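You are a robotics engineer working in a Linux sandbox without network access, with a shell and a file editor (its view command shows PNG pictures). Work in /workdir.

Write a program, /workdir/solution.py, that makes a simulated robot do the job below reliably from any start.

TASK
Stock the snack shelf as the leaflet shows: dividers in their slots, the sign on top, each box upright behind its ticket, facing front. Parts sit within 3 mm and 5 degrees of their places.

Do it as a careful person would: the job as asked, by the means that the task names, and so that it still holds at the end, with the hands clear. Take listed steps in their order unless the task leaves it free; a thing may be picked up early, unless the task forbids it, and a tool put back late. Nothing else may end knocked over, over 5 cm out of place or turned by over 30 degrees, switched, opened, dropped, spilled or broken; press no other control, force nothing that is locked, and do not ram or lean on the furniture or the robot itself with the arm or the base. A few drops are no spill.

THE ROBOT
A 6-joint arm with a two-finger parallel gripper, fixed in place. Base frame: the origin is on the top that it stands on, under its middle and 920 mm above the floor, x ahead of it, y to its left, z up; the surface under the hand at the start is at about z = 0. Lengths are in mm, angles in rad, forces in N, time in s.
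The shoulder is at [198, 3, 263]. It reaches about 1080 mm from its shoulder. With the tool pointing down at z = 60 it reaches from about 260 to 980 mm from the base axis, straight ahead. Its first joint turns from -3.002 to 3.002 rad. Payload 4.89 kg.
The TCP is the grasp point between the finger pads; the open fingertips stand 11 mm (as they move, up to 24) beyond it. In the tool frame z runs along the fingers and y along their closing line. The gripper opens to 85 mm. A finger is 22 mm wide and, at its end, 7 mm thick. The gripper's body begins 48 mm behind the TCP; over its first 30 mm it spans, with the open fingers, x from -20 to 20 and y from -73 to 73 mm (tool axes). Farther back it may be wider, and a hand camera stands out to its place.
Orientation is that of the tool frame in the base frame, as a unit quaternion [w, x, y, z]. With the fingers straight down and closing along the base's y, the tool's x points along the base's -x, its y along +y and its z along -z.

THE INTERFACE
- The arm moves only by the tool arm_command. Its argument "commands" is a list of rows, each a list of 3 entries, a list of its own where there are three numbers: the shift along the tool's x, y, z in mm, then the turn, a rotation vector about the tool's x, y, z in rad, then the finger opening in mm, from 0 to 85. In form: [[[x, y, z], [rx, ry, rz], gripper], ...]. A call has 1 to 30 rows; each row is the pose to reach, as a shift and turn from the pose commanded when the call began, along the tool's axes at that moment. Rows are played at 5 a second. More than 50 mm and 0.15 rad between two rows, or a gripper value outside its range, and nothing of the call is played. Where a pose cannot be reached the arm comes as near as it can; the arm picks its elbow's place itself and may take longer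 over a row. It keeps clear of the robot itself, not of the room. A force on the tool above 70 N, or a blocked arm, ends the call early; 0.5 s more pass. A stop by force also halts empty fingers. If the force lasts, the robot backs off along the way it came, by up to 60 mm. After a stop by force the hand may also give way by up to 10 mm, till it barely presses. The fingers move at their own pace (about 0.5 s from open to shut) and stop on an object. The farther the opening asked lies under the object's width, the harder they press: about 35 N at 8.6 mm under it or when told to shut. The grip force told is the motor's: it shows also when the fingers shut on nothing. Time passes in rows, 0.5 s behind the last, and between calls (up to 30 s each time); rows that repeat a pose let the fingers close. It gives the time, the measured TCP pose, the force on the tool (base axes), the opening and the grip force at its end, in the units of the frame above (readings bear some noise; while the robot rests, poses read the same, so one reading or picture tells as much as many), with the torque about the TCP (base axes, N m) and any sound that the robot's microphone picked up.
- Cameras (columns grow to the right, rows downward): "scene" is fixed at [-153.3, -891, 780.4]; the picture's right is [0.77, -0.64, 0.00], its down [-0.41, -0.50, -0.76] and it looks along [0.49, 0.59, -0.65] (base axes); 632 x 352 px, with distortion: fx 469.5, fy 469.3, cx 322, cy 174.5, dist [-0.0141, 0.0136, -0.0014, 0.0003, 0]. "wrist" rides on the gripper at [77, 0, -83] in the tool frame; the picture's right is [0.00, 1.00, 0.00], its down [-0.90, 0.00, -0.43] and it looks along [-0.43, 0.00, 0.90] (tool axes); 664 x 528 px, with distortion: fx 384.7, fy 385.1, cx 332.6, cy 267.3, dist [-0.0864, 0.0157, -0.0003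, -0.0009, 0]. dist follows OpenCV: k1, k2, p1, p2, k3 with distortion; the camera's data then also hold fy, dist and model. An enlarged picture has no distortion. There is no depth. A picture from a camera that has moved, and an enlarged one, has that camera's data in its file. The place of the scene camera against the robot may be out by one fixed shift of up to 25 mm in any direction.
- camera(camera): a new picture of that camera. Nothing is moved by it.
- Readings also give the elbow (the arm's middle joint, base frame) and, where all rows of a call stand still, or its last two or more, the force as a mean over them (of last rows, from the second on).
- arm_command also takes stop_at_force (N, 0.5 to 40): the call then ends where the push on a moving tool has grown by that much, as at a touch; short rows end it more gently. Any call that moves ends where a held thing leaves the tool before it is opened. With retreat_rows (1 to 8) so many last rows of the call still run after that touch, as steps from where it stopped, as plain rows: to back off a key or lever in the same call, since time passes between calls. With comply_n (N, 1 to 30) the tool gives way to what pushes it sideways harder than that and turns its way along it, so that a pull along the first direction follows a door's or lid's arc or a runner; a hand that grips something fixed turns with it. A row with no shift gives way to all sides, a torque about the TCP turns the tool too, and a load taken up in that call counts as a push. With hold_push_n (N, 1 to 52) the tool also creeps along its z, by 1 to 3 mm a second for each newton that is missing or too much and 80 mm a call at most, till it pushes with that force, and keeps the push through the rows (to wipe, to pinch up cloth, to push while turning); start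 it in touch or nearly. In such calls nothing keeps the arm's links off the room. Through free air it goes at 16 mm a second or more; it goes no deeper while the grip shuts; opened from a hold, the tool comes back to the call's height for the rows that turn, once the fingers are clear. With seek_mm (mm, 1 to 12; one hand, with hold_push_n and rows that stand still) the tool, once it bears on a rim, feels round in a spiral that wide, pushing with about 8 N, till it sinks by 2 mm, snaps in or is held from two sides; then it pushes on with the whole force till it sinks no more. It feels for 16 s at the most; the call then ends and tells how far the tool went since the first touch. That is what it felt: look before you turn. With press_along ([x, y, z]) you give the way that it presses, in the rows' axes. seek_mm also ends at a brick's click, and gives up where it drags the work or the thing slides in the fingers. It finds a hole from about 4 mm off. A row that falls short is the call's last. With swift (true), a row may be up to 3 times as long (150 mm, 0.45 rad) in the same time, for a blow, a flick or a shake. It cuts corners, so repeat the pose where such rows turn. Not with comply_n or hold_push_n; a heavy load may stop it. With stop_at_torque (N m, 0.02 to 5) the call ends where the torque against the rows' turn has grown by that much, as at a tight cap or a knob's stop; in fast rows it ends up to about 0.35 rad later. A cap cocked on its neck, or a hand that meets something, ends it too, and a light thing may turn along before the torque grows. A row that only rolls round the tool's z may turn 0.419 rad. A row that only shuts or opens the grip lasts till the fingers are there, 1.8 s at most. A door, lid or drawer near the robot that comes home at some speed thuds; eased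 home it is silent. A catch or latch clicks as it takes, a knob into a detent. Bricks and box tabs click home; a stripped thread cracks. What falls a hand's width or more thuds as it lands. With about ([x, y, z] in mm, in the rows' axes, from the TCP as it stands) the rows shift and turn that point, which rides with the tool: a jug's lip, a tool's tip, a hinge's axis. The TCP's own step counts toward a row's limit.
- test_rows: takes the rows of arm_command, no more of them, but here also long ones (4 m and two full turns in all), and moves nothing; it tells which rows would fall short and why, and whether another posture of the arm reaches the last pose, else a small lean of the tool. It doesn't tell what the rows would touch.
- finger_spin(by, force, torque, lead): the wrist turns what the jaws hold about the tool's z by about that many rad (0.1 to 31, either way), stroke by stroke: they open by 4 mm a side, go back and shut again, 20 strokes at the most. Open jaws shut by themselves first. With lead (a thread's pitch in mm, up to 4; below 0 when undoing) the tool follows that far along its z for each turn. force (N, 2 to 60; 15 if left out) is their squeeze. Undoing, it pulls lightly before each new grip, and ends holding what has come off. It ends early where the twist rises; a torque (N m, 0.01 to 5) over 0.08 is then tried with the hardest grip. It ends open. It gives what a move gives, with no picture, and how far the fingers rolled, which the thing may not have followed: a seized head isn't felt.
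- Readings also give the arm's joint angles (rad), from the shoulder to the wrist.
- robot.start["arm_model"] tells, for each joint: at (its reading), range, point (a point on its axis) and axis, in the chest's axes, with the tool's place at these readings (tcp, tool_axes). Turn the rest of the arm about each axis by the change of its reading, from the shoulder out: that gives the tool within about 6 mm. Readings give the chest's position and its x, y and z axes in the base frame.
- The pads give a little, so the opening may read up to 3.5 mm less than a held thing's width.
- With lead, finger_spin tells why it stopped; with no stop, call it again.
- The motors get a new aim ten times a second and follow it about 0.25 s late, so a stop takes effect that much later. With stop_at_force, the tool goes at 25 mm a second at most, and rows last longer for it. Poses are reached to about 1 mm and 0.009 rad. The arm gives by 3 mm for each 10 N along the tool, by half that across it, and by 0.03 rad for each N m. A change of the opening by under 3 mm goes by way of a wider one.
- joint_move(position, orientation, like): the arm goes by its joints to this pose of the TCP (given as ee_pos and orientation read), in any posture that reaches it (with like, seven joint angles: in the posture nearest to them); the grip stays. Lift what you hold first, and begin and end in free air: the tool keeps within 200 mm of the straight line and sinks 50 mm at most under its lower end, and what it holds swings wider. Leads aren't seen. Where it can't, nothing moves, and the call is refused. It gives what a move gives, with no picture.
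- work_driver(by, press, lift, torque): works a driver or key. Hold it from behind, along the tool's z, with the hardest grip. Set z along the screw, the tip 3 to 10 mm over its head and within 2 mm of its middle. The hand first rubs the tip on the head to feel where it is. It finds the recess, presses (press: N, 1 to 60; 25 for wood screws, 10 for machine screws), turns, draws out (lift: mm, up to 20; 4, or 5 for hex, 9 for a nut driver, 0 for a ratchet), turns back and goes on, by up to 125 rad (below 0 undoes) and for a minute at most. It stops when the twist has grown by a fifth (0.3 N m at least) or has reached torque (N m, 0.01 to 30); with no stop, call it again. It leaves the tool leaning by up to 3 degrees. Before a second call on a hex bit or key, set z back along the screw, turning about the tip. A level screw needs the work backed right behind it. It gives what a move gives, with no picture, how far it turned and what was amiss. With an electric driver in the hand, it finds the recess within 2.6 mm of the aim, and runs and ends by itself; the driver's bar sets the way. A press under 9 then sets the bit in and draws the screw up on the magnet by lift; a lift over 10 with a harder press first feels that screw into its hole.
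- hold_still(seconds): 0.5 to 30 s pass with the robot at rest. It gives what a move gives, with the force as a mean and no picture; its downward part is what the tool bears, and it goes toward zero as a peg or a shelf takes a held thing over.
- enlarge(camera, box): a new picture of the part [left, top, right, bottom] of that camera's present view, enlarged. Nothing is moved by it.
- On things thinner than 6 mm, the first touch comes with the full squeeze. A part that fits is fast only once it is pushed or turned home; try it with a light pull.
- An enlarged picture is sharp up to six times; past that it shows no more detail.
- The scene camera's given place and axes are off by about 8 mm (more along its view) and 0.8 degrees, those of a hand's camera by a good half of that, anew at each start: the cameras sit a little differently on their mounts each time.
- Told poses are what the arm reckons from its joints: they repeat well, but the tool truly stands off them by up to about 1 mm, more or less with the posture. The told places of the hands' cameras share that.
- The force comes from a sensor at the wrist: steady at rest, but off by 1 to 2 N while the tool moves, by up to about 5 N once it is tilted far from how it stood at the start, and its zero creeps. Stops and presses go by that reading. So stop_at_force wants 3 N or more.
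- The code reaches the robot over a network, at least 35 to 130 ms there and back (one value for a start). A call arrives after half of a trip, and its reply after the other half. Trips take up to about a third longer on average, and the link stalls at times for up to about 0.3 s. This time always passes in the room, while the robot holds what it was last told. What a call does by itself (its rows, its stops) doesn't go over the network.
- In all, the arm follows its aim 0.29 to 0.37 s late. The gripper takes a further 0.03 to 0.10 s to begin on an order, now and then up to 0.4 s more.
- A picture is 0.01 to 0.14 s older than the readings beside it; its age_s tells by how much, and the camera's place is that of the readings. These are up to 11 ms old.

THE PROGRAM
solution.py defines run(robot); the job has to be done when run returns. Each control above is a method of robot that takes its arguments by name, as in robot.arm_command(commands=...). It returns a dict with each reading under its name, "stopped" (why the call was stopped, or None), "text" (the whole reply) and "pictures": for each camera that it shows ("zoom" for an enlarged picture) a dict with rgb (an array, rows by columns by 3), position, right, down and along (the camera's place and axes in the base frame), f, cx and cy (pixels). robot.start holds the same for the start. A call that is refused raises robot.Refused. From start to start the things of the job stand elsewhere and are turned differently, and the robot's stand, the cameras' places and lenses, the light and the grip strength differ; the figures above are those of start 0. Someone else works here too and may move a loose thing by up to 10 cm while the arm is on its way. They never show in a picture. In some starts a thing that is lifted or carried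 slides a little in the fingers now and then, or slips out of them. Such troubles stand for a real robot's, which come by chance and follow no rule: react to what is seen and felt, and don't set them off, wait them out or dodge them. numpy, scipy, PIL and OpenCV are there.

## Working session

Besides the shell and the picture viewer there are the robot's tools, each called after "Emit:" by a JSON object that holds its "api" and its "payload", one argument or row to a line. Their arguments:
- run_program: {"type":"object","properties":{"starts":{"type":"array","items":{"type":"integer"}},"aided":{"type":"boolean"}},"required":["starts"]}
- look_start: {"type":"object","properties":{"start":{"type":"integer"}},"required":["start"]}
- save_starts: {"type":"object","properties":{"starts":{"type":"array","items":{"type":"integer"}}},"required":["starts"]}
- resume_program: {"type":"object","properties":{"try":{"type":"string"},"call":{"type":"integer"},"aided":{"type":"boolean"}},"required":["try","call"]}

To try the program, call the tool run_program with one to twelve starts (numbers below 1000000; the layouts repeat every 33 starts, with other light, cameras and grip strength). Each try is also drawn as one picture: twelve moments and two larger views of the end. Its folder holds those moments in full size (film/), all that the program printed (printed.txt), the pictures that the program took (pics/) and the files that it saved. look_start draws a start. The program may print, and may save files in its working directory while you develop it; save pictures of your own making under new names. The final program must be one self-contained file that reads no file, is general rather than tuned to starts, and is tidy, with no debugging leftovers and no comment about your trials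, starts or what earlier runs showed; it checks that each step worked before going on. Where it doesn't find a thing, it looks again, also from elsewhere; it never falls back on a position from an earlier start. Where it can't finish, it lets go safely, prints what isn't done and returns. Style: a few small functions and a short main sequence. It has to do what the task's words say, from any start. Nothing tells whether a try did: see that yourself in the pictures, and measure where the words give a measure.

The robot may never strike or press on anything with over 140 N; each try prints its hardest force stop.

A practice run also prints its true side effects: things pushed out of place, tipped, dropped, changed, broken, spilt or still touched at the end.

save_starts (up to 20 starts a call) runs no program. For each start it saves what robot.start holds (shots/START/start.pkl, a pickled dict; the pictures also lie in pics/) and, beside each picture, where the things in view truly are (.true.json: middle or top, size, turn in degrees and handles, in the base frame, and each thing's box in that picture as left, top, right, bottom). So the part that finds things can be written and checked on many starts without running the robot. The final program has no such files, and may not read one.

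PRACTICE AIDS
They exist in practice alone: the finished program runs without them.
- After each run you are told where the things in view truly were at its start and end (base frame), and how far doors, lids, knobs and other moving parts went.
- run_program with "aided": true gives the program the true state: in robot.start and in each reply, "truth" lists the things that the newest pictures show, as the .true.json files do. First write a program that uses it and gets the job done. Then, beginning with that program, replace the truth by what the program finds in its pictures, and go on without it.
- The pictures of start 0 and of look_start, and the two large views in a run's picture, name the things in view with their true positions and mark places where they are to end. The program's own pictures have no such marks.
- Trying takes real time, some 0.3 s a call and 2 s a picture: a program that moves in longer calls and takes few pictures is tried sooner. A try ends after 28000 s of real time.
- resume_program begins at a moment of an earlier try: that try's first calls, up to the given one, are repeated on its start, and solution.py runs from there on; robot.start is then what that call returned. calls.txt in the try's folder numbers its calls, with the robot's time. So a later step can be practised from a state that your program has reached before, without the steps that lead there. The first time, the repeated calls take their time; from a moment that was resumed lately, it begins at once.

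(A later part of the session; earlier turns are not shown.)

```bash
cd /workdir; cat src/b_vision.py; cat src/z_debug.py; cat lib.py; cat sub.py
```

```text
# ---------------------------------------------------------------- seeing

MARGIN = np.array([24, 16])     # pixels by which a picture grows as it is undistorted


def sample(image, pixels):
    """Values of an image at pixels given as an array of rows by columns by 2."""
    return cv2.remap(image, pixels.astype(np.float32), None, cv2.INTER_LINEAR,
                     borderMode=cv2.BORDER_REPLICATE).astype(np.float32)


def likeness(rgb, colour):
    """From 0 to 1: how well pixels match a hue and saturation, or white, in any light."""
    hue, saturation, value = cv2.split(cv2.cvtColor(np.float32(rgb) / 255, cv2.COLOR_RGB2HSV))
    if colour is WHITE:
        return np.clip(1.6 * value - 0.5, 0, 1) * np.clip(1.6 - 4 * saturation, 0, 1)
    off_hue = ((hue - colour[0] + 180) % 360 - 180) / (4 + 3 / colour[1])
    off_saturation = np.log((saturation + 0.02) / colour[1]) / 0.4
    return np.exp(-0.5 * (off_hue ** 2 + off_saturation ** 2)) * np.clip(value / 0.15 - 1, 0, 1)


class View:
    """A wrist picture without distortion. `mount` is the camera's error, shared by all views."""

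    def __init__(self, picture, tool, opening, mount):
        axes = np.array([picture["right"], picture["down"], picture["along"]]).T
        self.told = frame(Rotation.from_matrix(axes), picture["position"])
        self.tool, self.mount = tool, mount
        lens = np.array([[picture["f"], 0, picture["cx"]],
                         [0, picture.get("fy", picture["f"]), picture["cy"]], [0, 0, 1]])
        rows, columns = picture["rgb"].shape[:2]
        self.lens = lens.copy()
        self.lens[:2, 2] += MARGIN
        x, y = cv2.initUndistortRectifyMap(lens, np.array(picture.get("dist", np.zeros(5))), None,
                                           self.lens, (columns, rows) + 2 * MARGIN, cv2.CV_32FC1)
        rgb = cv2.remap(picture["rgb"], x, y, cv2.INTER_CUBIC, borderMode=cv2.BORDER_REPLICATE)
        rgb = cv2.GaussianBlur(np.float32(rgb), (0, 0), 0.7)
        self.rgb = np.uint8(rgb.round())
        self.slopes = [np.int16(cv2.Sobel(rgb, -1, dx, 1 - dx).round()) for dx in (1, 0)]
        self.level = np.int16(8 * (cv2.blur(rgb.mean(2), (7, 7)) + 25))     # scaled like the slopes
        free = ((x > 2) & (y > 2) & (x < columns - 3) & (y < rows - 3)).astype(np.uint8)
        for corners in hand_shape(round(opening)).corners[:7]:
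            outline = cv2.convexHull(self.project(apply(tool, corners)).astype(np.int32))
            cv2.fillConvexPoly(free, outline, 0)
        self.free = cv2.erode(free, np.ones((9, 9)), borderValue=0)

    @property
    def camera(self):
        return self.told @ self.mount

    def project(self, points):
        rays = apply(inv(self.camera), points) @ self.lens.T
        return rays[:, :2] / np.maximum(rays[:, 2:], 1)

    def shows(self, points, faces):
        seen = sample(self.free, self.project(points)[None])[0] > 0.5
        seen[seen] = ~hidden(points[seen], self.camera[:3, 3], faces)
        return seen

    @cached_property
    def level_edges(self):
        """Edge strength times cos and sin of twice the heading that a level edge would have."""
        dx, dy = np.float32(self.slopes)
        twice = ((dx + 1j * dy) ** 2).sum(2)
        slope = np.sqrt(twice)
        v, u = np.indices(slope.shape)
        line = np.dstack([slope.real, slope.imag, -slope.real * u - slope.imag * v])
        normal = line @ (self.lens @ self.camera[:3, :3].T)
        angle = 2 * np.arctan2(normal[..., 1], normal[..., 0])
        strength = abs(slope) / (abs(slope) + 0.08 * self.level)
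        return np.dstack([-strength * np.cos(angle), -strength * np.sin(angle)]).astype(np.float32)


def from_above(views, images, corner, cells, cell, z):
    """The mean of the views' images on a level grid of square cells at height z."""
    total, count = 0, np.float32(0.2)
    grid = np.array([[cell, 0, corner[0]], [0, cell, corner[1]], [0, 0, z], [0, 0, 1]])
    for view, image in zip(views, images):
        warp = view.lens @ inv(view.camera)[:3] @ grid
        blur = 0.5 * cell * view.lens[0, 0] / max(view.camera[2, 3] - z, 50)
        seen, values = (cv2.warpPerspective(layer, warp, (cells, cells), flags=cv2.WARP_INVERSE_MAP
                                            | cv2.INTER_LINEAR).reshape(cells, cells, -1)
                        for layer in (view.free, cv2.GaussianBlur(image, (0, 0), blur)))
        total, count = total + seen * values, count + seen
    return total / count


def search(thing, views, guess, radius, cell, turn=180, keep=4):
    """The likeliest poses within a radius and a turn about the vertical from the guess."""
    tilt = pose(z=guess[2, 3], yaw=-heading(guess)) @ pose(*-guess[:3, 3]) @ guess
    points, ways = apply(tilt, thing.outline.points), thing.outline.ways @ tilt[:3, :3].T
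    top = (abs(ways[:, 2]) < 0.1) & (distance(points + (0, 0, 1), thing.shape.faces(tilt)) > 0.5)
    points, ways = points[top], np.exp(2j * np.arctan2(ways[top, 1], ways[top, 0]))
    rim = int((norm(points[:, :2], axis=1).max() + 15) / cell)
    inner = int(radius / cell)
    grid = guess[:2, 3] - (inner + rim) * cell, 2 * (inner + rim) + 1, cell
    edges, layers = [view.level_edges for view in views], []
    for z in np.unique(points[:, 2].round()):
        level = points[:, 2].round() == z
        layers.append((from_above(views, edges, *grid, z), points[level], ways[level] / len(ways)))
    for colour, weight, spots in thing.paint:
        spots, images = apply(tilt, spots), [likeness(view.rgb, colour) for view in views]
        layers.append((from_above(views, images, *grid, spots[:, 2].max()), spots,
                       np.full(len(spots), 0.6 * weight / len(spots))))
    yaws = heading(guess) + np.linspace(-turn, turn, 2 + int(turn * rim / 50))
    best, best_yaw = np.full((2, 2 * inner + 1, 2 * inner + 1), -1, np.float32)
    for yaw in yaws:
        score = 0
        for image, spots, weights in layers:
            if np.iscomplexobj(weights):
                weights = (weights * np.exp(2j * np.radians(yaw))).view(float)
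            kernel = np.zeros((2 * rim + 1, 2 * rim + 1, image.shape[2]), np.float32)
            u, v = (apply(pose(yaw=yaw), spots)[:, :2] / cell + rim).round().astype(int).T
            np.add.at(kernel, (v, u), weights.reshape(len(spots), -1))
            score = score + cv2.matchTemplate(image, kernel, cv2.TM_CCORR)
        best_yaw[score > best], best = yaw, np.maximum(score, best)
    v, u = np.nonzero(best == cv2.dilate(best, np.ones((9, 9))))
    return [pose(*guess[:2, 3] + (np.array([u[i], v[i]]) - inner) * cell, 0, best_yaw[v[i], u[i]])
            @ tilt for i in np.argsort(-best[v, u])[:keep]]


def edge_profiles(shape, where, view, others, steps):
    """For each visible edge point: the picture's edges at those steps (mm) across it, and how
    far the point moves across for each of the six ways to move the shape."""
    points = apply(where, shape.points)
    seen = view.shows(points, np.vstack([shape.faces(where), *others]))
    if shape.plain:     # its creases show less surely than its outline, so they count half
        rays = points - view.camera[:3, 3]
        seen[::2] &= distance(points + rays / norm(rays[0]), shape.faces(where))[::2] > -0.02
    if not seen.any():
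        return np.zeros((0, len(steps))), np.zeros((0, 6))
    points, pixels = points[seen], view.project(points[seen])
    along = view.project(points + shape.ways[seen] @ where[:3, :3].T) - pixels
    along /= norm(along, axis=1, keepdims=True) + 1e-9
    across = along[:, ::-1] * (1, -1)
    scale = np.maximum(view.lens[0, 0] / apply(inv(view.camera), points)[:, 2:], 1.6)
    moves = [((view.project(apply(where @ twist(0.1 * way), shape.points[seen])) - pixels)
              * across).sum(1) for way in np.eye(6)]
    probes = pixels[:, None] + (scale * steps)[..., None] * across[:, None]
    dx, dy = (sample(slope, probes) for slope in view.slopes)
    crossing, running = (norm(dx * way[:, None, :1] + dy * way[:, None, 1:], axis=2)
                         for way in (across, along))
    peaks = (crossing >= np.roll(crossing, 1, 1)) & (crossing > np.roll(crossing, -1, 1))
    peaks[:, [0, -1]] = False
    slope = (np.maximum(crossing - running, 0) / sample(view.level, probes)) ** 2
    return peaks * slope / (slope + 0.04 ** 2), np.array(moves).T / (0.1 * scale)


def fit(shape, start, views, slack, reaches=(5, 2.5, 1.5), others=()):
    """Move a shape onto the pictures' edges. `slack` is the doubt about the start pose in its
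    six ways. Gives the pose and the share of its visible edges that the pictures bear out."""
    shift, stiffness = np.zeros(6), np.diag(1 / np.maximum(slack, 1e-3) ** 2)
    for reach in reaches:
        steps = np.linspace(-reach, reach, 41)
        peaks, moves = map(np.vstack, zip(*(
            edge_profiles(shape, start @ twist(shift), view, others, steps) for view in views)))
        change = np.zeros(6)
        for spread in np.geomspace(reach / 2, reach / 5, 10):
            pull = peaks * np.exp(-0.5 * ((steps - (moves @ change)[:, None]) / spread) ** 2)
            trust = pull.sum(1) / (pull.sum(1) + 0.4)
            aims = pull @ steps / (pull.sum(1) + 1e-9)
            change = np.linalg.solve(moves.T * trust @ moves + stiffness,
                                     moves.T @ (trust * aims) - stiffness @ shift)
        shift += change
    near = abs(steps - (moves @ change)[:, None]) < 0.8
    return start @ twist(shift), (peaks * near).max(1).sum() / (len(peaks) + 8)


def mean_over(points, faces, views, measure, unseen):
    """The mean of measure(view, pixels) over a patch; views count by how large they show it."""
    total, weight = 20 * unseen, 20
    for view in views:
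        pixels = view.project(points[view.shows(points, faces)]).astype(np.float32)
        if len(pixels) > 2:
            area = cv2.contourArea(cv2.convexHull(pixels))
            total, weight = total + area * measure(view, pixels[None]).mean(), weight + area
    return total / weight


def looks_right(thing, where, views, others):
    """How well a thing's colours and its lettering show, were it at that pose."""
    def colour_match(colour):
        return lambda view, pixels: likeness(sample(view.rgb, pixels), colour)

    def print_contrast(view, pixels):
        slope = norm(np.dstack([sample(slope, pixels) for slope in view.slopes]), axis=2)
        return slope / (slope + 0.1 * sample(view.level, pixels))

    faces = np.vstack([thing.shape.faces(where), *others])
    colours = sum(weight * mean_over(apply(where, spots), faces, views, colour_match(colour), 0)
                  for colour, weight, spots in thing.paint)
    if thing.lettering is None:
        return colours, 0
    return colours, mean_over(apply(where, thing.lettering), faces, views, print_contrast, 0.25)


def sightings(part, views, guess, radius, others, keep=4, slack=(0.3, 0, 0)):
    """Convincing poses of a part near a guess as (rating, pose), the best first. `slack` is the
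    doubt about its height and its two ways of leaning."""
    found, plain = [], part.lettering is None
    cell = 1.5 if radius < 200 else 2.5
    for start in search(part, views, guess, radius, cell, 90 if plain else 180, keep) + [guess]:
        for turned in [start] if plain else [start, start @ HALF_TURN]:
            where, support = fit(part.outline, turned, views, (3, 3, *slack, 4), others=others)
            colours, lettering = looks_right(part, where, views, others)
            rating = support * np.sqrt(max(colours, 0))
            if rating > 0.25:
                found.append((rating + lettering / 2, where))
    return sorted(found, key=lambda one: -one[0])


def fit_top(part, guess, views, others):
    """The exact pose of a standing part, from its top; and how well the views bear it out."""
    return max((fit(part.top, guess @ pose(x), views, (1.5, 1, 0.1, 0, 0, 1), (2, 1.5), others)
                for x in (-3, -1.5, 0, 1.5, 3)), key=lambda one: one[1])


def print_marks(view):
    """Pixels and descriptors of small marks in the strip of a view between the fingers."""
    grey = np.log(view.rgb.mean(2, np.float32) + 20)
    detail = np.tanh(6 * (grey - cv2.GaussianBlur(grey, (0, 0), 5)))
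    strip = abs(np.indices(grey.shape)[1] - view.lens[0, 2]) < 110
    marks, looks = cv2.SIFT_create(nOctaveLayers=5).detectAndCompute(np.uint8(128 + 127 * detail),
                                                                      np.uint8(strip))
    return np.array([mark.pt for mark in marks]), looks


def fit_hold(part, held, first, view):
    """How a box sits in the fingers, judged by its print, which sat at `held` in the first view.
    It may have slid down, or turned round the pads. Also gives how many marks bear that out."""
    def moved(move):
        return pose(z=5, pitch=move[2]) @ pose(z=-5) @ held @ pose(move[0], 0, -move[1])

    def misses(move):
        return (first.project(apply(first.tool @ moved(move), points)) - pixels).ravel()

    (before, looks), (after, new_looks) = print_marks(first), print_marks(view)
    pairs = [(a.queryIdx, a.trainIdx) for a, b in cv2.BFMatcher().knnMatch(looks, new_looks, k=2)
             if a.distance < 0.8 * b.distance]
    if not pairs:
        return held, 0
    before, after = (pixels[index] for pixels, index in zip((before, after), np.transpose(pairs)))
    where = first.tool @ held
    skin = part.skin[~hidden(apply(where, part.skin), first.camera[:3, 3], part.shape.faces(where))]
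    apart = before[:, None] - first.project(apply(where, skin))
    nearest, on_box = norm(apart, axis=2).argmin(1), norm(apart, axis=2).min(1) < 8
    points, pixels = skin[nearest][on_box], (after - apart[range(len(apart)), nearest])[on_box]
    if len(points) < 3:
        return held, 0
    fits = [least_squares(misses, (0, slide, 0), loss="cauchy") for slide in (0, 10, 20)]
    best = min(fits, key=lambda one: one.cost)
    return moved(best.x), (norm(best.fun.reshape(-1, 2), axis=1) < 2).sum()


def bare_spots(shelf, views):
    """Places on the table behind the shelf, those that the views show to be plainest first."""
    edges = [np.minimum(norm(np.dstack(view.slopes), axis=2) / view.level, 0.2) for view in views]
    clutter = cv2.GaussianBlur(from_above(views, edges, (-800, -800), 320, 5, 0), (0, 0), 11)
    spots = apply(facing(shelf.at), np.mgrid[160:201:40, -120:121:40, :1].reshape(3, -1).T)[:, :2]
    return sorted(spots, key=lambda spot: clutter[tuple(((spot[::-1] + 800) / 5).astype(int))])


def calibrate(shelf, views):
    """Find the camera's mount error and the shelf's pose from views of the shelf."""
    def misses(values):
        views[0].mount[:] = twist(values[:6])
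        where = shelf.at @ pose(*values[6:])
        return np.concatenate([(view.project(apply(where, points)) - pixels).ravel() / 10
                               for view, points, pixels in matches] + [values[8:9]])

    for slack in (3, 1):
        matches = []
        for view in views:
            guess = search(shelf, [view], shelf.at, 24, 2, turn=4)[0] if slack > 1 else shelf.at
            where = fit(shelf.shape, guess, [view], slack * np.array([1, 1, 1, 0.2, 0.2, 0.3]),
                        (4, 3, 2, 1.5))[0]
            seen = view.shows(apply(where, shelf.shape.points), shelf.shape.faces(where))
            points = shelf.shape.points[seen]
            matches.append((view, points, view.project(apply(where, points))))
        values = least_squares(misses, np.r_[offset(np.eye(4), views[0].mount), np.zeros(4)]).x
        misses(values)
        shelf.at = shelf.at @ pose(*values[6:])


# ---- practice-only logging
import pickle as _pk, time as _time, traceback as _tb
np.set_printoptions(precision=1, suppress=True, linewidth=200)
_S = dict(n=0, job=None, truth=[], t0=_time.time())
_log = open("log.txt", "w")
def _say(*a):
    print(*a, file=_log, flush=True)
def _p(T):
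    return "None" if T is None else "(%.1f %.1f %.1f | %.1f)" % (*T[:3, 3], heading(T))
class _Robot:
    def __init__(s, r):
        s.r, s.start, s.calls, s.last = r, r.start, 0, r.start
        s.Refused = r.Refused
    def __getattr__(s, name):
        def call(**kw):
            o = getattr(s.r, name)(**kw); s.calls += 1
            job = _S["job"]
            if name == "camera" or name == "enlarge":
                if name == "enlarge": _say("   zoom", kw["box"], list(o["pictures"]), o["pictures"]["zoom"]["rgb"].shape)
                _S["n"] += 1
                pic = o["pictures"]["zoom" if name == "enlarge" else "wrist"]
                st = dict(shelf=job.shelf.at, parts=[p.at for p in job.parts], mount=job.arm.mount.copy(), held=job.held, load=job.load and job.load.name, done=[p.done for p in job.parts])
                q = {k: v for k, v in pic.items() if k != "rgb"}
                q["png"] = cv2.imencode(".png", pic["rgb"])[1]
                _pk.dump(dict(pic=q, state={k: v for k, v in s.last.items() if k not in ("pictures", "truth")}, truth=o.get("truth"), job=st), open("v%03d.pkl" % _S["n"], "wb"))
                _say("   #%d view %d" % (s.calls, _S["n"]))
                _S["truth"] = o.get("truth") or []
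                if job.load:
                    c = apply(job.arm.tool @ job.held, np.array([0, 0, -job.load.size[2] / 2]))
                    ts = [t for t in _S["truth"] if "centre" in t and norm(t["centre"] - c) < 35 and "stepped" not in t["name"]]
                    if ts:
                        t = min(ts, key=lambda t: norm(t["centre"] - c)); _say("      held truth - belief", t["centre"] - c, t.get("yaw"), t.get("tilt"))
                for t in _S["truth"]:
                    if "yaw" in t and "divider" not in t["name"]:
                        old = _S.get(t["name"]); _S[t["name"]] = t
                        if old and norm(np.subtract(old["centre"], t["centre"])) > 2.5:
                            _say("      TRUTH", t["name"], old["centre"], old["yaw"], "->", t["centre"], t["yaw"], t.get("tilt"))
            elif name == "test_rows":
                if "every row" not in o["text"]: _say("   #%d test:" % s.calls, o["text"][:100])
            else:
                s.last = o
                if "seek_mm" in kw: _say("   SEEK", *[l for l in o["text"].split("\n") if "first touch" in l or "felt" in l])
                _say("   #%d %s n=%d t=%.0f" % (s.calls, name[:5], len(kw.get("commands", [])), o["clock"]), o["ee_pos"], "F", o["contact_force"], "w", o["width"], o["grasp_force"], o["stopped"] or "", o.get("sound") or "", *[l for l in o["text"].split("\n") if "sound" in l or "heard" in l])
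            return o
        return call
def _wrap(cls, name, show):
    f = getattr(cls, name)
    def g(self, *a, **k):
        r = f(self, *a, **k)
        try: show(self, r, *a)
        except Exception as e: _say("logfail", name, e)
        return r
    setattr(cls, name, g)
_init = Job.__init__
def _i(self, robot):
    _init(self, robot); _S["job"] = self
ONLY = []
Job.__init__ = _i
_stock = Job.stock
def _st(self, part):
    if ONLY and not any(k in part.name for k in ONLY): return
    _say("==", part.name, _p(part.at), "real %.0f cpu %.0f" % (_time.time() - _S["t0"], _time.process_time()))
    try: _stock(self, part)
    except Trouble as e:
        _say("!! TROUBLE", part.name, e); raise
Job.stock = _st
_wrap(Job, "choose", lambda s, r, p, *a: _say("  plan flip", r.flipped, "cost %.1f" % r.cost, "span", r.span, "lean %.0f" % np.degrees(np.arccos(min(1, r.seat[2, 2]))), "tilt %.0f" % np.degrees(np.arccos(-r.grasp[2, 2])), "tip", apply(r.grasp, np.array([0, 0, fingertip(r.span)])), "final", r.final, "at", _p(p.at)))
_wrap(Job, "survey", lambda s, r: _say("  survey", *[p.name + _p(p.at) for p in s.parts], "spots", *s.spots))
_wrap(Job, "find_shelf", lambda s, r, *a: _say("  shelf", r, _p(s.shelf.at), "mount", offset(np.eye(4), s.arm.mount)))
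_wrap(Job, "candidates", lambda s, r, p, v, c, rad: _say("  cands r", rad, *["%.2f %s %s t%.0f;" % (q, f.size, _p(w), np.degrees(np.arccos(min(1, w[2, 2])))) for q, f, w in r[:4]]))
_wrap(Job, "seek", lambda s, r, p: _say("  seek found", r.size, _p(r.at)))
_wrap(Job, "in_place", lambda s, r, p, v: _say("  in_place", r))
def _fol(s, r, path):
    if not r: _say("        err", s.tool[:3, 3] - path[-1][:3, 3], np.round(offset(path[-1], s.tool)[3:] * 10), "dz")
_wrap(Arm, "follow", _fol)
_wrap(Job, "set_down", lambda s, r, seat: _say("   lower miss", offset(seat, s.arm.tool @ s.held), r))
_wrap(Job, "plug_in", lambda s, r, seat: _say("   lower miss", offset(seat, s.arm.tool @ s.held), r))
_wrap(Arm, "held_fast", lambda s, r, way: _say("   TUG", r))
_wrap(Arm, "grip", lambda s, r, o: 15 < o < 30 and _say("   SQUEEZE %.1f" % s.opening, s.width, s.robot.last["grasp_force"], r))
_fh = fit_hold
def fit_hold(part, held, first, view):
    r = _fh(part, held, first, view)
    _say("     fit check_hold", offset(held, r[0])[[0, 2, 4]], "marks %d" % r[1])
    return r
_ft = fit_top
def fit_top(part, guess, view, others):
    import sys
    r = _ft(part, guess, view, others)
    _say("     fit", "verify" if sys._getframe(1).f_code.co_name == "in_place" else "top", offset(guess, r[0])[[0, 1, 5]], "support %.2f" % r[1])
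    return r
_sg = sightings
def sightings(part, views, guess, radius, others, keep=4, slack=(0.3, 0, 0)):
    r = _sg(part, views, guess, radius, others, keep, slack)
    if radius in (4, 12):
        _say("     fit", "verify" if radius < 5 else "sightings", *["%s %.2f" % (offset(guess, w)[[0, 1, 5]], q) for q, w in r[:2]])
    return r
DROP = {}
_play = Arm.play
def _pl(self, path, **k):
    job = _S["job"]
    import sys
    if job.load and job.load.name in DROP and sys._getframe(1).f_code.co_name == "travel":
        _play(self, path[:max(1, int(DROP.pop(job.load.name) * len(path)))])
        was = self.opening
        _say("   DROPPING at", _p(self.tool @ job.held))
        self.grip(job.span + 5); self.grip(was)
        raise Trouble("dropped on purpose")
    _play(self, path, **k)
Arm.play = _pl
_fit = fit
def fit(shape, start, views, slack, reaches=(5, 2.5, 1.5), others=()):
    r = _fit(shape, start, views, slack, reaches, others)
    import sys
    who = sys._getframe(1).f_code.co_name
    if who not in ("calibrate", "sightings", "<genexpr>"):
        _say("     fit", who, offset(start, r[0]), "support %.2f" % r[1], _p(r[0]))
    return r
_run = run
TEST = None
def run(robot):
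    if TEST:
        rng = np.random.default_rng(int(robot.start["pictures"]["wrist"]["rgb"].sum()))
        names = [p.name for p in sum(make_steps(), [])]
        names = names[:8] if TEST == "dividers" or (TEST == "mixed" and rng.random() < 0.4) else names[10:]
        for n in rng.choice(names, 3, replace=False):
            ONLY.append(str(n)); DROP[str(n)] = rng.uniform(0.1, 0.95)
        _say("TEST", DROP)
    try: _run(_Robot(robot))
    except Exception:
        _say(_tb.format_exc()); print(_tb.format_exc()[-700:])
    _say("END real %.0f cpu %.0f" % (_time.time() - _S["t0"], _time.process_time()))
import glob,time
exec(''.join(open(f).read() for f in sorted(glob.glob('/workdir/src/[a-d]_*.py'))))
from sheet import sheet
from data import *
def toolof(o): return frame(Rotation.from_quat(o['orientation'],scalar_first=True),o['ee_pos'])
def mkview(d,mount):
    o=d['state'];return View(list(d['pictures'].values())[0],toolof(o),o['width'],mount)
def draw(view,items,mask=True,sc=1):
    im=np.float32(view.rgb)
    if mask: im[view.free<.5]=im[view.free<.5]*0.6+(0,0,90)
    im=cv2.resize(im.clip(0,255).astype(np.uint8),None,fx=sc,fy=sc,interpolation=cv2.INTER_CUBIC)
    for sh,T in items:
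        P=apply(T,sh.points);P=P[view.shows(P,sh.faces(T))]
        for u in (view.project(P)+.5)*sc-.5: cv2.circle(im,(int(u[0]*16),int(u[1]*16)),12,(255,0,255),-1,cv2.LINE_AA,4)
    return im[::-1,::-1].copy()
def tpose(t):
    c=t['centre']
    if 'stepped' in t['name']: return pose(c[0],c[1],0,t['yaw'])
    return pose(c[0],c[1],t['foot_top_z'][1],t['yaw']+(90 if 'divider' in t['name'] else 0))
np.set_printoptions(precision=2,suppress=True,linewidth=170)
import pickle as _pickle
def rv(run,n):
    """view n of a run -> (View, record)"""
    d=_pickle.load(open(sorted(glob.glob(f'/workdir/runs/{run}*'))[0]+'/v%03d.pkl'%n,'rb'))
    p=dict(d['pic']);p['rgb']=cv2.imdecode(p['png'],1);d['tool']=toolof(d['state']);d['rgb']=p['rgb']
    return View(p,d['tool'],d['state']['width'],d['job']['mount']),d
def rjob(d):
    class R: pass
    r=R();r.start=d['state'];r.arm_command=lambda **k:dict(d['state'],grasp_force=22);job=Job(r);s=d['job'];job.arm.mount[:]=s['mount'];job.shelf.at=s['shelf'];job.held=s['held']
    for p,a,dn in zip(job.parts,s['parts'],s['done']):
        p.at,p.done=a,dn
        if p.name==s['load']: job.load=p
    return job
def grid(ims,cols,out='/workdir/tmp/a.png',sc=1):
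    ims=[cv2.resize(i,None,fx=sc,fy=sc,interpolation=cv2.INTER_AREA if sc<1 else cv2.INTER_CUBIC) for i in ims]
    ims+=[ims[0]*0]*(-len(ims)%cols)
    cv2.imwrite(out,np.vstack([np.hstack(ims[i:i+cols]) for i in range(0,len(ims),cols)])[...,::-1])
def show(run,ns,cols=3,sc=1,box=None):
    ims=[]
    for n in ns:
        im=rv(run,n)[1]['rgb'][::-1,::-1].copy()
        if box: im=im[box[1]:box[3],box[0]:box[2]].copy()
        cv2.putText(im,str(n),(4,18),0,.6,(255,255,0),2);ims.append(im)
    grid(ims,cols,sc=sc)
def crop(view,items,centre,half=60,sc=5,mask=False):
    im=draw(view,items,mask,sc)[::-1,::-1]
    u,v=(view.project(np.array([centre],float))[0]*sc).astype(int);h=half*sc
    return cv2.copyMakeBorder(im,h,h,h,h,0)[v:v+2*h,u:u+2*h][::-1,::-1].copy()
def sub(p,*pairs):
    s=open(p).read()
    for a,b in pairs:
        assert s.count(a)==1,(s.count(a),a)
        s=s.replace(a,b)
    open(p,'w').write(s)
```

```bash
cd /workdir; ls; ls -d */ | head -30; ls tries 2>/dev/null | tail -15; cat lg2.sh; cat rep.py
```

```text
__pycache__
build.sh
data.py
dev.py
fitshelf.py
g2.py
g3.py
g4.py
g5.py
g6.py
g7.py
geo.py
grips.py
kin.py
lg.sh
lg2.sh
lib.py
log.txt
mk.py
mk2.py
mkp2.py
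mkp3.py
mkprobe.py
moved.py
pics
probe.py
pv.py
rep.py
runs
sheet.py
shots
sim.py
solution.py
src
start0
sub.py
t1.py
t10.py
t11.py
t12.py
t13.py
t14.py
t15.py
t16.py
t17.py
t18.py
t19.py
t2.py
t20.py
t21.py
t22.py
t23.py
t24.py
t25.py
t26.py
t27.py
t28.py
t3.py
t30.py
t31.py
t32.py
t33.py
t34.py
t35.py
t36.py
t37.py
t38.py
t39.py
t4.py
t40.py
t41.py
t42.py
t43.py
t44.py
t45.py
t46.py
t47.py
t48.py
t49.py
t5.py
t50.py
t6.py
t7.py
t8.py
t9.py
tmp
vis.py
__pycache__/
pics/
runs/
shots/
src/
start0/
tmp/
#!/bin/sh
# lg2.sh RUN NAME [width] : all attempts of a part
awk -v n="== $2" '/^== /{f=(index($0,n)==1)} f' runs/$1/log.txt | grep -v "^        err" | sed -e 's/stopped in row \([0-9]*\): the force on the tool changed.*/TOUCH \1/' -e 's/stopped in row \([0-9]*\): the held thing left.*/LEFT \1/' -e 's/arm_c //' -e 's/  */ /g' -e 's/would fall short: //' | cut -c1-${3:-150}
"""compact report of runs: rep.py 017"""
from lib import *
import sys,re,os,pickle
def report(run):
    L=open(f'runs/{run}/log.txt').read().split('\n');name='';out=[];cur=None
    for l in L:
        if l.startswith('== '):
            name=re.match(r'== (.*?) (\(|None)',l).group(1);cur=[name.replace('divider ','d').replace('back ','b').replace('front ','f')[:6]];out.append(cur)
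        if cur is None: continue
        m=re.search(r'view (\d+)',l)
        if m and len(cur)==1: cur.append('v'+m.group(1))
        nums=lambda:np.array(re.findall(r'-?\d+\.?\d*',l[l.index('['):l.index(']')]),float)
        if 'fit check_hold' in l:
            e=nums();mt=float(l.split()[-1])
            if abs(e[1])>2.5 or abs(e[2])>1.5 or abs(e[0])>1.5 or mt<35: cur.append('hold(%.0f,%.0f,%.0f m%d)'%(*e,mt))
        elif 'lower miss' in l:
            e=nums()
            if abs(e[2])>3 or abs(e[4])>1.5 or norm(e[:2])>1.8: cur.append('miss(%.0f,%.0f,%.0f p%.0f)'%tuple(e[[0,1,2,4]]))
        elif 'SEEK' in l: cur.append('SEEK'+''.join(re.findall(r'\[[^\]]*\]',l)[:1]))
        elif 'TUG' in l: cur.append('tug'+l.split()[-1][0])
        elif 'TROUBLE' in l: cur.append('!!'+l[len(name)+12:][:50])
        elif 'seek found' in l: cur.append('found'+l[12:].replace(' ',''))
        elif 'in_place False' in l: cur.append('notin')
        elif 'DROPPING' in l: cur.append('DROP')
        elif 'final False' in l: cur.append('park')
        elif ' test:' in l:
            if cur[-1][0]=='T' and cur[-1][1:].isdigit(): cur[-1]='T%d'%(int(cur[-1][1:])+1)
            else: cur.append('T1')
        elif 'joint' in l and '#' in l: cur.append('flip')
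        elif 'left the tool' in l: cur.append('LEFT')
        elif 'fit sightings' in l:
            if '[' not in l or norm(nums())>3.5: cur.append('sight'+(str(nums().round()) if '[' in l else '-'))
        elif 'fit verify' in l:
            if '[' not in l or norm(nums()[:2])>2.4: cur.append('ver'+(str(nums()) if '[' in l else '-'))
        elif 'track_shelf' in l:
            sp=float(re.search(r'support ([\d.]+)',l).group(1))
            if sp<.55 or norm(nums()[:2])>1.6: cur.append('shelf%s%.2f'%(nums()[:2],sp))
        elif 'thud' in l or 'crack' in l: cur.append('SOUND')
    print(run,'|',' | '.join(' '.join(c) for c in out if len(c)>2),'|',[l for l in L if l.startswith('END')],'TRACEBACK' if any('Traceback' in l for l in L) else '')
    fs=sorted(glob.glob(f'runs/{run}/v*.pkl'));last={};TS=None
    for f in fs:
        d=pickle.load(open(f,'rb'));S=d['job']['shelf']
        if S is None or not d['truth']: continue
        TS=next((t['centre'][:2] for t in d['truth'] if 'stepped' in t['name']),TS)
        if TS is not None: S=pose(*TS,0,heading(S))
        for p in PARTS:
            c=apply(S@p.place,np.array([0,0,-p.size[2]/2]));key='divider' if 'divider' in p.name else p.name[:3]
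            if key!='divider': ts=[t for t in d['truth'] if key in t['name'] and 'yaw' in t]
            else: ts=[t for t in d['truth'] if key in t['name'] and 'centre' in t and norm(t['centre']-c)<25]
            if ts: last[p.name]=((ts[0]['centre']-c)@S[:3,:3],(ts[0]['yaw']-heading(S)+(90 if key=='divider' else 180))%(180 if key=='divider' else 360)-(90 if key=='divider' else 180),ts[0].get('tilt'))
    if last:
        print('   unseen',[p.name for p in PARTS if p.name not in last],'off:',[(k,e.round(1).tolist(),round(y),t) for k,(e,y,t) in last.items() if norm(e)>2.3 or abs(y)>2.5 or (t or 0)>2])
        E=np.array([e for k,(e,y,t) in last.items() if 'div' not in k and norm(e)<6]);print('   boxes mean',E.mean(0),'sd',E.std(0))
PARTS=sum(make_steps(),[])
for a in sys.argv[1:]:
    for r in sorted(glob.glob(f'runs/{a}*')): report(os.path.basename(r))
```

```bash
cd /workdir; ./lg2.sh 063_start133 "wafers" 200 | head -80
```

```text
== wafers (-2.3 494.0 99.9 | -71.5) real 819 cpu 54
 #265 test: row 10, 11, 12, 13, 14 (row 10: the arm would meet the robot's body; short by 30.0
 #266 test: row 8, 9, 10, 11, 12 (row 8: the arm would meet the robot's body; short by 30.0 mm
 #267 test: row 10, 11, 12, 13, 14 (row 10: the arm would meet the robot's body; short by 25.0
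 #268 test: row 8, 9, 10, 11, 12 (row 8: the arm would meet the robot's body; short by 25.0 mm
 #269 test: row 8, 9, 10, 11, 12 (row 8: the arm would meet the robot's body; short by 55.0 mm
 #270 test: row 9, 10, 11, 12, 13 (row 9: the arm would meet the robot's body; short by 55.0 m
 #271 test: row 9, 10, 11, 12 (row 9: the arm would meet the robot's body; short by 96.0 mm an
 #272 test: row 11, 12, 13, 14 (row 11: the arm would meet the robot's body; short by 96.0 mm 
 #274 n=7 t=421 [369.2, 258.4, 340.5] F [0.8, 0.0, 1.4] w 60.2 0.0 
 #275 joint n=0 t=425 [368.8, 258.3, 340.7] F [1.5, 0.4, 0.3] w 60.2 0.0 
 plan flip True cost 11.7 span 30 lean 9 tilt 0 tip [ -0. 0. -28.] final True at (-2.3 494.0 99.9 | -71.5)
!! TROUBLE wafers there is no way there
 #277 n=5 t=428 [369.2, 258.3, 380.1] F [1.8, -1.0, 0.2] w 60.2 0.1 
== wafers (-2.3 494.0 99.9 | -71.5) real 838 cpu 57
 plan flip True cost 11.7 span 30 lean 9 tilt 0 tip [ 0. 0. -28.] final True at (-2.3 494.0 99.9 | -71.5)
 #280 n=14 t=433 [-2.0, 493.4, 169.9] F [1.6, 0.2, 0.5] w 60.2 0.1 
 #281 view 55
 fit sightings [-2.2 -1.3 -0.2] 0.87 [-2.2 -1.3 -0.2] 0.87
 fit top [ 0.2 0.1 -0.2] support 0.92
 #282 n=2 t=434 [-4.6, 495.9, 170.0] F [1.3, 0.2, 0.5] w 44.2 0.1 
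 #283 n=16 t=438 [-4.3, 495.5, 95.5] F [0.8, 0.4, 0.5] w 44.2 0.0 
 #284 n=3 t=440 [-3.7, 495.4, 94.9] F [1.2, 0.5, 0.1] w 29.1 0.1 LEFT 3
 SQUEEZE 28.8 29.1 0.1 LEFT 3
 #285 n=3 t=442 [-3.7, 495.4, 94.9] F [1.4, 0.5, -0.3] w 44.2 0.1 
!! TROUBLE wafers the grasp missed
 #286 n=7 t=444 [-3.7, 495.2, 155.1] F [1.8, 0.0, -0.8] w 44.2 0.0 
== wafers (-4.0 495.4 100.1 | -71.9) real 1009 cpu 66
 #350 test: row 9, 10, 11, 12, 13 (row 9: the arm would meet the robot's body; short by 33.0 m
 #351 test: row 9, 10, 11, 12, 13 (row 9: the arm would meet the robot's body; short by 33.0 m
 #352 test: row 9, 10, 11, 12, 13 (row 9: the arm would meet the robot's body; short by 29.0 m
 #353 test: row 9, 10, 11, 12, 13 (row 9: the arm would meet the robot's body; short by 29.0 m
 #354 test: row 10, 11, 12, 13, 14 (row 10: the arm would meet the robot's body; short by 59.0
 #355 test: row 9, 10, 11, 12, 13 (row 9: the arm would meet the robot's body; short by 59.0 m
 #356 test: row 11, 12, 13, 14 (row 11: the arm would meet the robot's body; short by 101.0 mm
 #357 test: row 10, 11, 12, 13 (row 10: the arm would meet the robot's body; short by 101.0 mm
 #359 n=25 t=560 [380.8, 222.0, 319.4] F [1.9, -0.7, 0.3] w 60.2 0.2 
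 #360 n=7 t=562 [368.2, 258.1, 340.5] F [1.9, -1.0, -0.1] w 60.5 0.0 
 #361 joint n=0 t=567 [367.8, 258.2, 340.8] F [1.9, -0.4, 1.0] w 60.5 0.1 
 plan flip True cost 11.7 span 30 lean 9 tilt 0 tip [ -0. 0. -28.] final True at (-4.0 495.4 100.1 | -71.9)
!! TROUBLE wafers there is no way there
 #363 n=5 t=569 [368.0, 258.3, 380.3] F [1.2, -0.6, 0.3] w 60.5 0.0 
== wafers (-4.0 495.4 100.1 | -71.9) real 1036 cpu 73
 plan flip True cost 11.7 span 30 lean 9 tilt 0 tip [ 0. 0. -28.] final True at (-4.0 495.4 100.1 | -71.9)
 #366 n=14 t=574 [-3.1, 496.9, 170.9] F [2.0, 0.3, 0.1] w 60.5 0.0 
 #367 view 71
 fit sightings [ 0.5 -0.9 -0.1] 0.81 [ 0.5 -0.9 -0.1] 0.81
 fit top [ 0. 0. -0.1] support 0.59
 #368 n=2 t=576 [-4.3, 494.2, 170.7] F [1.8, -0.5, -0.4] w 44.5 0.0 
 #369 n=17 t=580 [-5.3, 495.4, 95.4] F [1.3, 0.1, 0.6] w 44.2 0.1 
 #370 n=3 t=581 [-5.3, 495.4, 95.4] F [1.2, 0.5, 0.6] w 28.5 0.2 
 SQUEEZE 28.4 28.5 0.2 None
 #371 n=3 t=583 [-5.3, 495.4, 95.4] F [1.2, 0.3, 0.7] w 44.5 0.0 
!! TROUBLE wafers the grasp missed
 #372 n=7 t=585 [-5.5, 494.9, 155.9] F [1.4, -0.3, 0.1] w 44.5 0.1 
```

```bash
cd /workdir; ./lg2.sh 063_start158 "front divider 1" 220 | head -70;  ./lg2.sh 063_start158 "wafers" 220 | head -70
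```

```text
== front divider 1 (-3.8 408.0 55.9 | -139.0) real 483 cpu 46
 plan flip False cost 11.6 span 4 lean 0 tilt 10 tip [ -1.9 0. -22.1] final True at (-3.8 408.0 55.9 | -139.0)
 #128 n=25 t=206 [48.7, 431.5, 150.8] F [-0.3, 0.5, 0.2] w 60.4 0.0 
 #129 n=5 t=208 [-37.0, 442.0, 145.8] F [-1.0, 0.6, 0.5] w 60.4 0.0 
 #130 view 30
 #132 n=3 t=209 [-5.4, 406.7, 145.5] F [-0.4, 0.5, 0.7] w 60.4 0.1 
 #133 view 31
 fit sightings [-0.8 -1.6 -0.6] 0.53 [-0.8 -1.6 -0.6] 0.53
 fit top [ 0.1 0. -0. ] support 0.81
 #134 n=2 t=211 [-5.3, 408.1, 145.5] F [-0.5, 0.4, 0.2] w 12.2 0.0 
 #135 n=19 t=215 [-6.4, 408.5, 58.5] F [-0.9, 0.9, -0.2] w 12.2 0.0 
 #136 n=3 t=217 [-6.4, 408.4, 58.6] F [-0.5, 0.7, 0.4] w 4.2 37.5 
 #137 n=5 t=219 [-6.8, 408.2, 82.8] F [-1.0, 0.7, -0.1] w 4.2 37.4 
 #138 test: row 15 (row 15: the arm would meet the robot's body; short by 14.0 mm and 0.209 ra
 #139 test: row 17 (row 17: the arm would meet the robot's body; short by 28.0 mm and 0.0 rad;
 #140 test: row 14, 15, 16 (row 14: the arm would meet the robot's body; short by 15.0 mm and 
 #142 n=25 t=225 [94.6, 454.0, 215.1] F [0.5, 0.4, -0.2] w 4.2 38.4 
 #143 n=16 t=228 [160.7, 279.6, 214.7] F [0.8, 0.6, -0.3] w 4.2 37.9 
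!! TROUBLE front divider 1 the arm fell short
 #145 n=25 t=234 [11.2, 402.7, 196.5] F [-0.6, 0.6, 0.5] w 4.2 37.9 
 #146 n=6 t=236 [-6.2, 407.0, 101.0] F [-1.0, 0.7, 0.3] w 4.2 37.6 
 #147 view 32
 held truth - belief [-0.7 -0.6 0.9] -50.0 0
 #148 n=4 t=238 [-6.6, 408.3, 92.4] F [-2.0, -0.1, -0.5] w 4.2 38.0 
 #149 n=21 t=242 [-6.2, 407.9, 58.4] F [-0.1, 1.5, 0.6] w 4.2 37.9 TOUCH 17
 lower miss [ 0.2 0.1 -0.2 -0. -0.1 0. ] True
 #150 n=3 t=243 [-6.2, 407.9, 58.4] F [0.1, 0.9, 0.3] w 12.2 0.1 
 #151 n=6 t=245 [-6.3, 407.8, 113.7] F [-0.7, 1.1, -0.3] w 12.2 0.0 
 #152 n=6 t=247 [-6.2, 407.9, 173.4] F [0.1, -0.6, -0.4] w 12.2 0.0 
== front divider 1 (-4.2 409.7 55.7 | -139.5) real 550 cpu 48
 plan flip False cost 12.5 span 4 lean 0 tilt 10 tip [ -1.9 0. -22.1] final True at (-4.2 409.7 55.7 | -139.5)
 #155 n=3 t=249 [-37.0, 444.4, 145.9] F [-1.4, 0.9, -0.3] w 60.0 0.0 
 #156 view 33
 #158 n=3 t=250 [-5.6, 408.3, 146.0] F [-1.2, 0.4, -0.3] w 60.0 0.1 
 #159 view 34
 fit sightings [-0.6 -0.5 -0.4] 0.57 [-0.6 -0.5 -0.4] 0.57
 fit top [ 0. -0. 0.] support 0.82
 #160 n=2 t=252 [-6.2, 409.2, 145.6] F [-0.5, 0.5, -0.3] w 12.5 0.0 
 #161 n=19 t=256 [-5.5, 408.6, 57.4] F [-0.3, 0.5, 0.2] w 12.5 0.1 
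 #162 n=3 t=258 [-5.6, 408.6, 57.4] F [-0.2, 0.2, 0.0] w 4.2 38.3 
 #163 n=5 t=259 [-5.5, 408.6, 82.2] F [-1.3, 1.3, 0.3] w 4.2 37.4 
 #164 test: row 15 (row 15: the arm would meet the robot's body; short by 15.0 mm and 0.227 ra
 #165 test: row 17 (row 17: the arm would meet the robot's body; short by 30.0 mm and 0.0 rad;
 #166 test: row 14, 15, 16 (row 14: the arm would meet the robot's body; short by 15.0 mm and 
 #168 n=25 t=266 [95.4, 453.5, 213.7] F [1.2, 0.8, -0.2] w 4.2 37.7 
 #169 n=16 t=269 [160.8, 278.7, 213.7] F [0.8, 1.2, -0.8] w 4.2 37.9 
!! TROUBLE front divider 1 the arm fell short
 #171 n=25 t=275 [10.9, 402.0, 196.1] F [-0.4, -0.1, 0.0] w 4.2 37.9 
 #172 n=6 t=277 [-5.7, 409.0, 100.1] F [-1.2, 0.2, -0.4] w 4.2 37.4 
 #173 view 35
 held truth - belief [-1. -0.6 0.8] -50.0 0
 #174 n=4 t=279 [-5.8, 408.9, 91.5] F [-0.3, 0.2, -0.6] w 4.2 38.1 
 #175 n=21 t=282 [-5.6, 408.9, 57.5] F [-0.9, -0.2, 0.4] w 4.2 37.4 TOUCH 17
 lower miss [-0.2 0.2 0.1 0.2 -0.2 0.4] True
 #176 n=3 t=284 [-5.6, 408.9, 57.5] F [-0.6, -0.1, -0.2] w 12.2 0.1 
 #177 n=6 t=286 [-5.9, 408.7, 112.5] F [-0.5, 0.2, -0.9] w 12.2 0.1 
 #178 n=7 t=288 [-6.2, 408.9, 172.3] F [-1.0, 0.4, -0.9] w 12.2 0.0 
== front divider 1 (-4.1 410.4 55.5 | -139.9) real 777 cpu 52
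 plan flip True cost 13.4 span 4 lean 0 tilt 0 tip [ -0. 0. -24.] final True at (-4.1 410.4 55.5 | -139.9)
 #248 n=18 t=401 [-34.5, 447.7, 146.9] F [0.2, 0.4, -0.7] w 60.0 0.0 
 #249 view 48
 #251 n=3 t=403 [-3.4, 410.5, 146.0] F [0.5, 0.3, 0.1] w 60.0 0.0 
 #252 view 49
 fit sightings [ 0.7 -1.2 0.3] 0.53 [ 0.7 -1.2 0.4] 0.53
 fit top [-0.2 -0. 0. ] support 0.75
 #253 n=2 t=405 [-4.9, 411.4, 145.8] F [0.8, 0.2, -0.4] w 8.4 0.0 
 #254 n=20 t=410 [-5.0, 411.4, 56.3] F [0.0, -0.3, 0.2] w 8.4 0.0 
 #255 n=3 t=411 [-4.8, 411.2, 56.3] F [0.5, -1.3, 0.5] w 4.2 38.1 
 #256 n=5 t=413 [-4.8, 411.3, 80.8] F [0.4, 0.3, -0.8] w 4.2 38.0 
 #258 n=13 t=416 [157.7, 254.4, 123.0] F [-0.2, -0.2, -0.3] w 4.2 37.2 
== wafers (9.6 503.1 100.0 | -52.5) real 946 cpu 57
 #313 test: row 9, 10, 11, 12, 13 (row 9: the arm would meet the robot's body; short by 35.0 m
 #314 test: row 8, 9, 10, 11, 12 (row 8: the arm would meet the robot's body; short by 35.0 mm
 #315 test: row 8, 9, 10, 11, 12 (row 8: the arm would meet the robot's body; short by 32.0 mm
 #316 test: row 9, 10, 11, 12, 13 (row 9: the arm would meet the robot's body; short by 32.0 m
 #317 test: row 8, 9, 10, 11, 12 (row 8: the arm would meet the robot's body; short by 59.0 mm
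 #318 test: row 9, 10, 11, 12, 13 (row 9: the arm would meet the robot's body; short by 59.0 m
 #319 test: row 10, 11, 12, 13 (row 10: the arm would meet the robot's body; short by 106.0 mm
 #320 test: row 9, 10, 11, 12 (row 9: the arm would meet the robot's body; short by 106.0 mm a
 #322 n=7 t=507 [368.5, 257.7, 339.3] F [-1.5, -0.1, -0.3] w 60.0 0.1 
 #323 joint n=0 t=513 [368.0, 257.9, 338.8] F [-0.9, 0.4, 0.3] w 60.0 0.1 
 plan flip True cost 11.7 span 30 lean 9 tilt 0 tip [ -0. 0. -28.] final True at (9.6 503.1 100.0 | -52.5)
 #326 n=25 t=519 [117.7, 352.3, 200.7] F [1.7, -0.1, 0.3] w 60.0 0.0 
 #327 n=11 t=522 [8.7, 502.6, 169.5] F [0.6, -0.6, -0.6] w 60.0 0.1 
 #328 view 61
 fit sightings [-2.4 -0.5 0.1] 0.81 [-2.4 -0.5 0.1] 0.81
 fit top [-0.1 0.1 -0.1] support 0.91
 #329 n=2 t=523 [8.6, 504.6, 169.5] F [0.4, 0.1, -0.3] w 44.1 0.0 
 #330 n=16 t=527 [8.4, 505.3, 95.8] F [0.5, -0.1, -0.7] w 44.1 0.0 
 #331 n=3 t=529 [8.4, 505.3, 95.9] F [0.6, -0.3, -0.5] w 29.6 1.9 
 SQUEEZE 28.8 29.6 1.9 None
 #332 view 62
 held truth - belief [ 0.7 -0.3 0. ] -53.0 0
 #333 n=5 t=531 [8.3, 505.2, 120.6] F [0.3, 0.0, -0.9] w 29.6 1.3 
 #335 n=14 t=534 [248.3, 236.4, 303.4] F [0.2, 0.1, -0.6] w 29.6 1.7 
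 #336 view 63
 held truth - belief [ 0.2 -0.7 -0. ] -51.0 9
 TRUTH wafer box [9.0, 505.0, 52.0] -53.0 -> [254.0, 240.0, 260.0] -51.0 9
 fit check_hold [ 0. -0. 0.] marks 155
 fit track_shelf [-1.8 -0. 0.1 0. 0. 0. ] support 0.67 (287.3 183.1 -0.5 | -50.6)
 #337 n=19 t=539 [248.9, 238.4, 221.0] F [-0.8, -0.6, -0.7] w 29.6 1.6 
 #338 n=15 t=544 [248.8, 237.1, 170.5] F [0.3, -0.3, -0.2] w 29.3 0.2 TOUCH 15
 #339 view 64
 held truth - belief [ 1.1 0.4 -0.1] -50.0 7
 TRUTH wafer box [254.0, 240.0, 260.0] -51.0 -> [255.0, 242.0, 127.0] -50.0 7
 fit check_hold [-0. 0.5 -0. ] marks 21
 lower miss [ 0.5 -0.3 0.4 -0.1 0.3 0.2] True
 #340 n=3 t=546 [248.8, 237.2, 170.5] F [0.0, 0.3, -0.1] w 39.9 0.0 
 #341 n=6 t=548 [248.9, 236.8, 225.7] F [0.2, 0.1, -0.3] w 39.9 0.1 
 #343 n=3 t=549 [260.8, 247.9, 263.6] F [0.1, -0.2, -0.5] w 60.0 0.1 
 #344 view 65
 TRUTH wafer box [255.0, 242.0, 127.0] -50.0 -> [261.0, 246.0, 126.0] -50.0 0
 fit verify [-0.2 -0.1 -0.5] support 0.69
 in_place True
```

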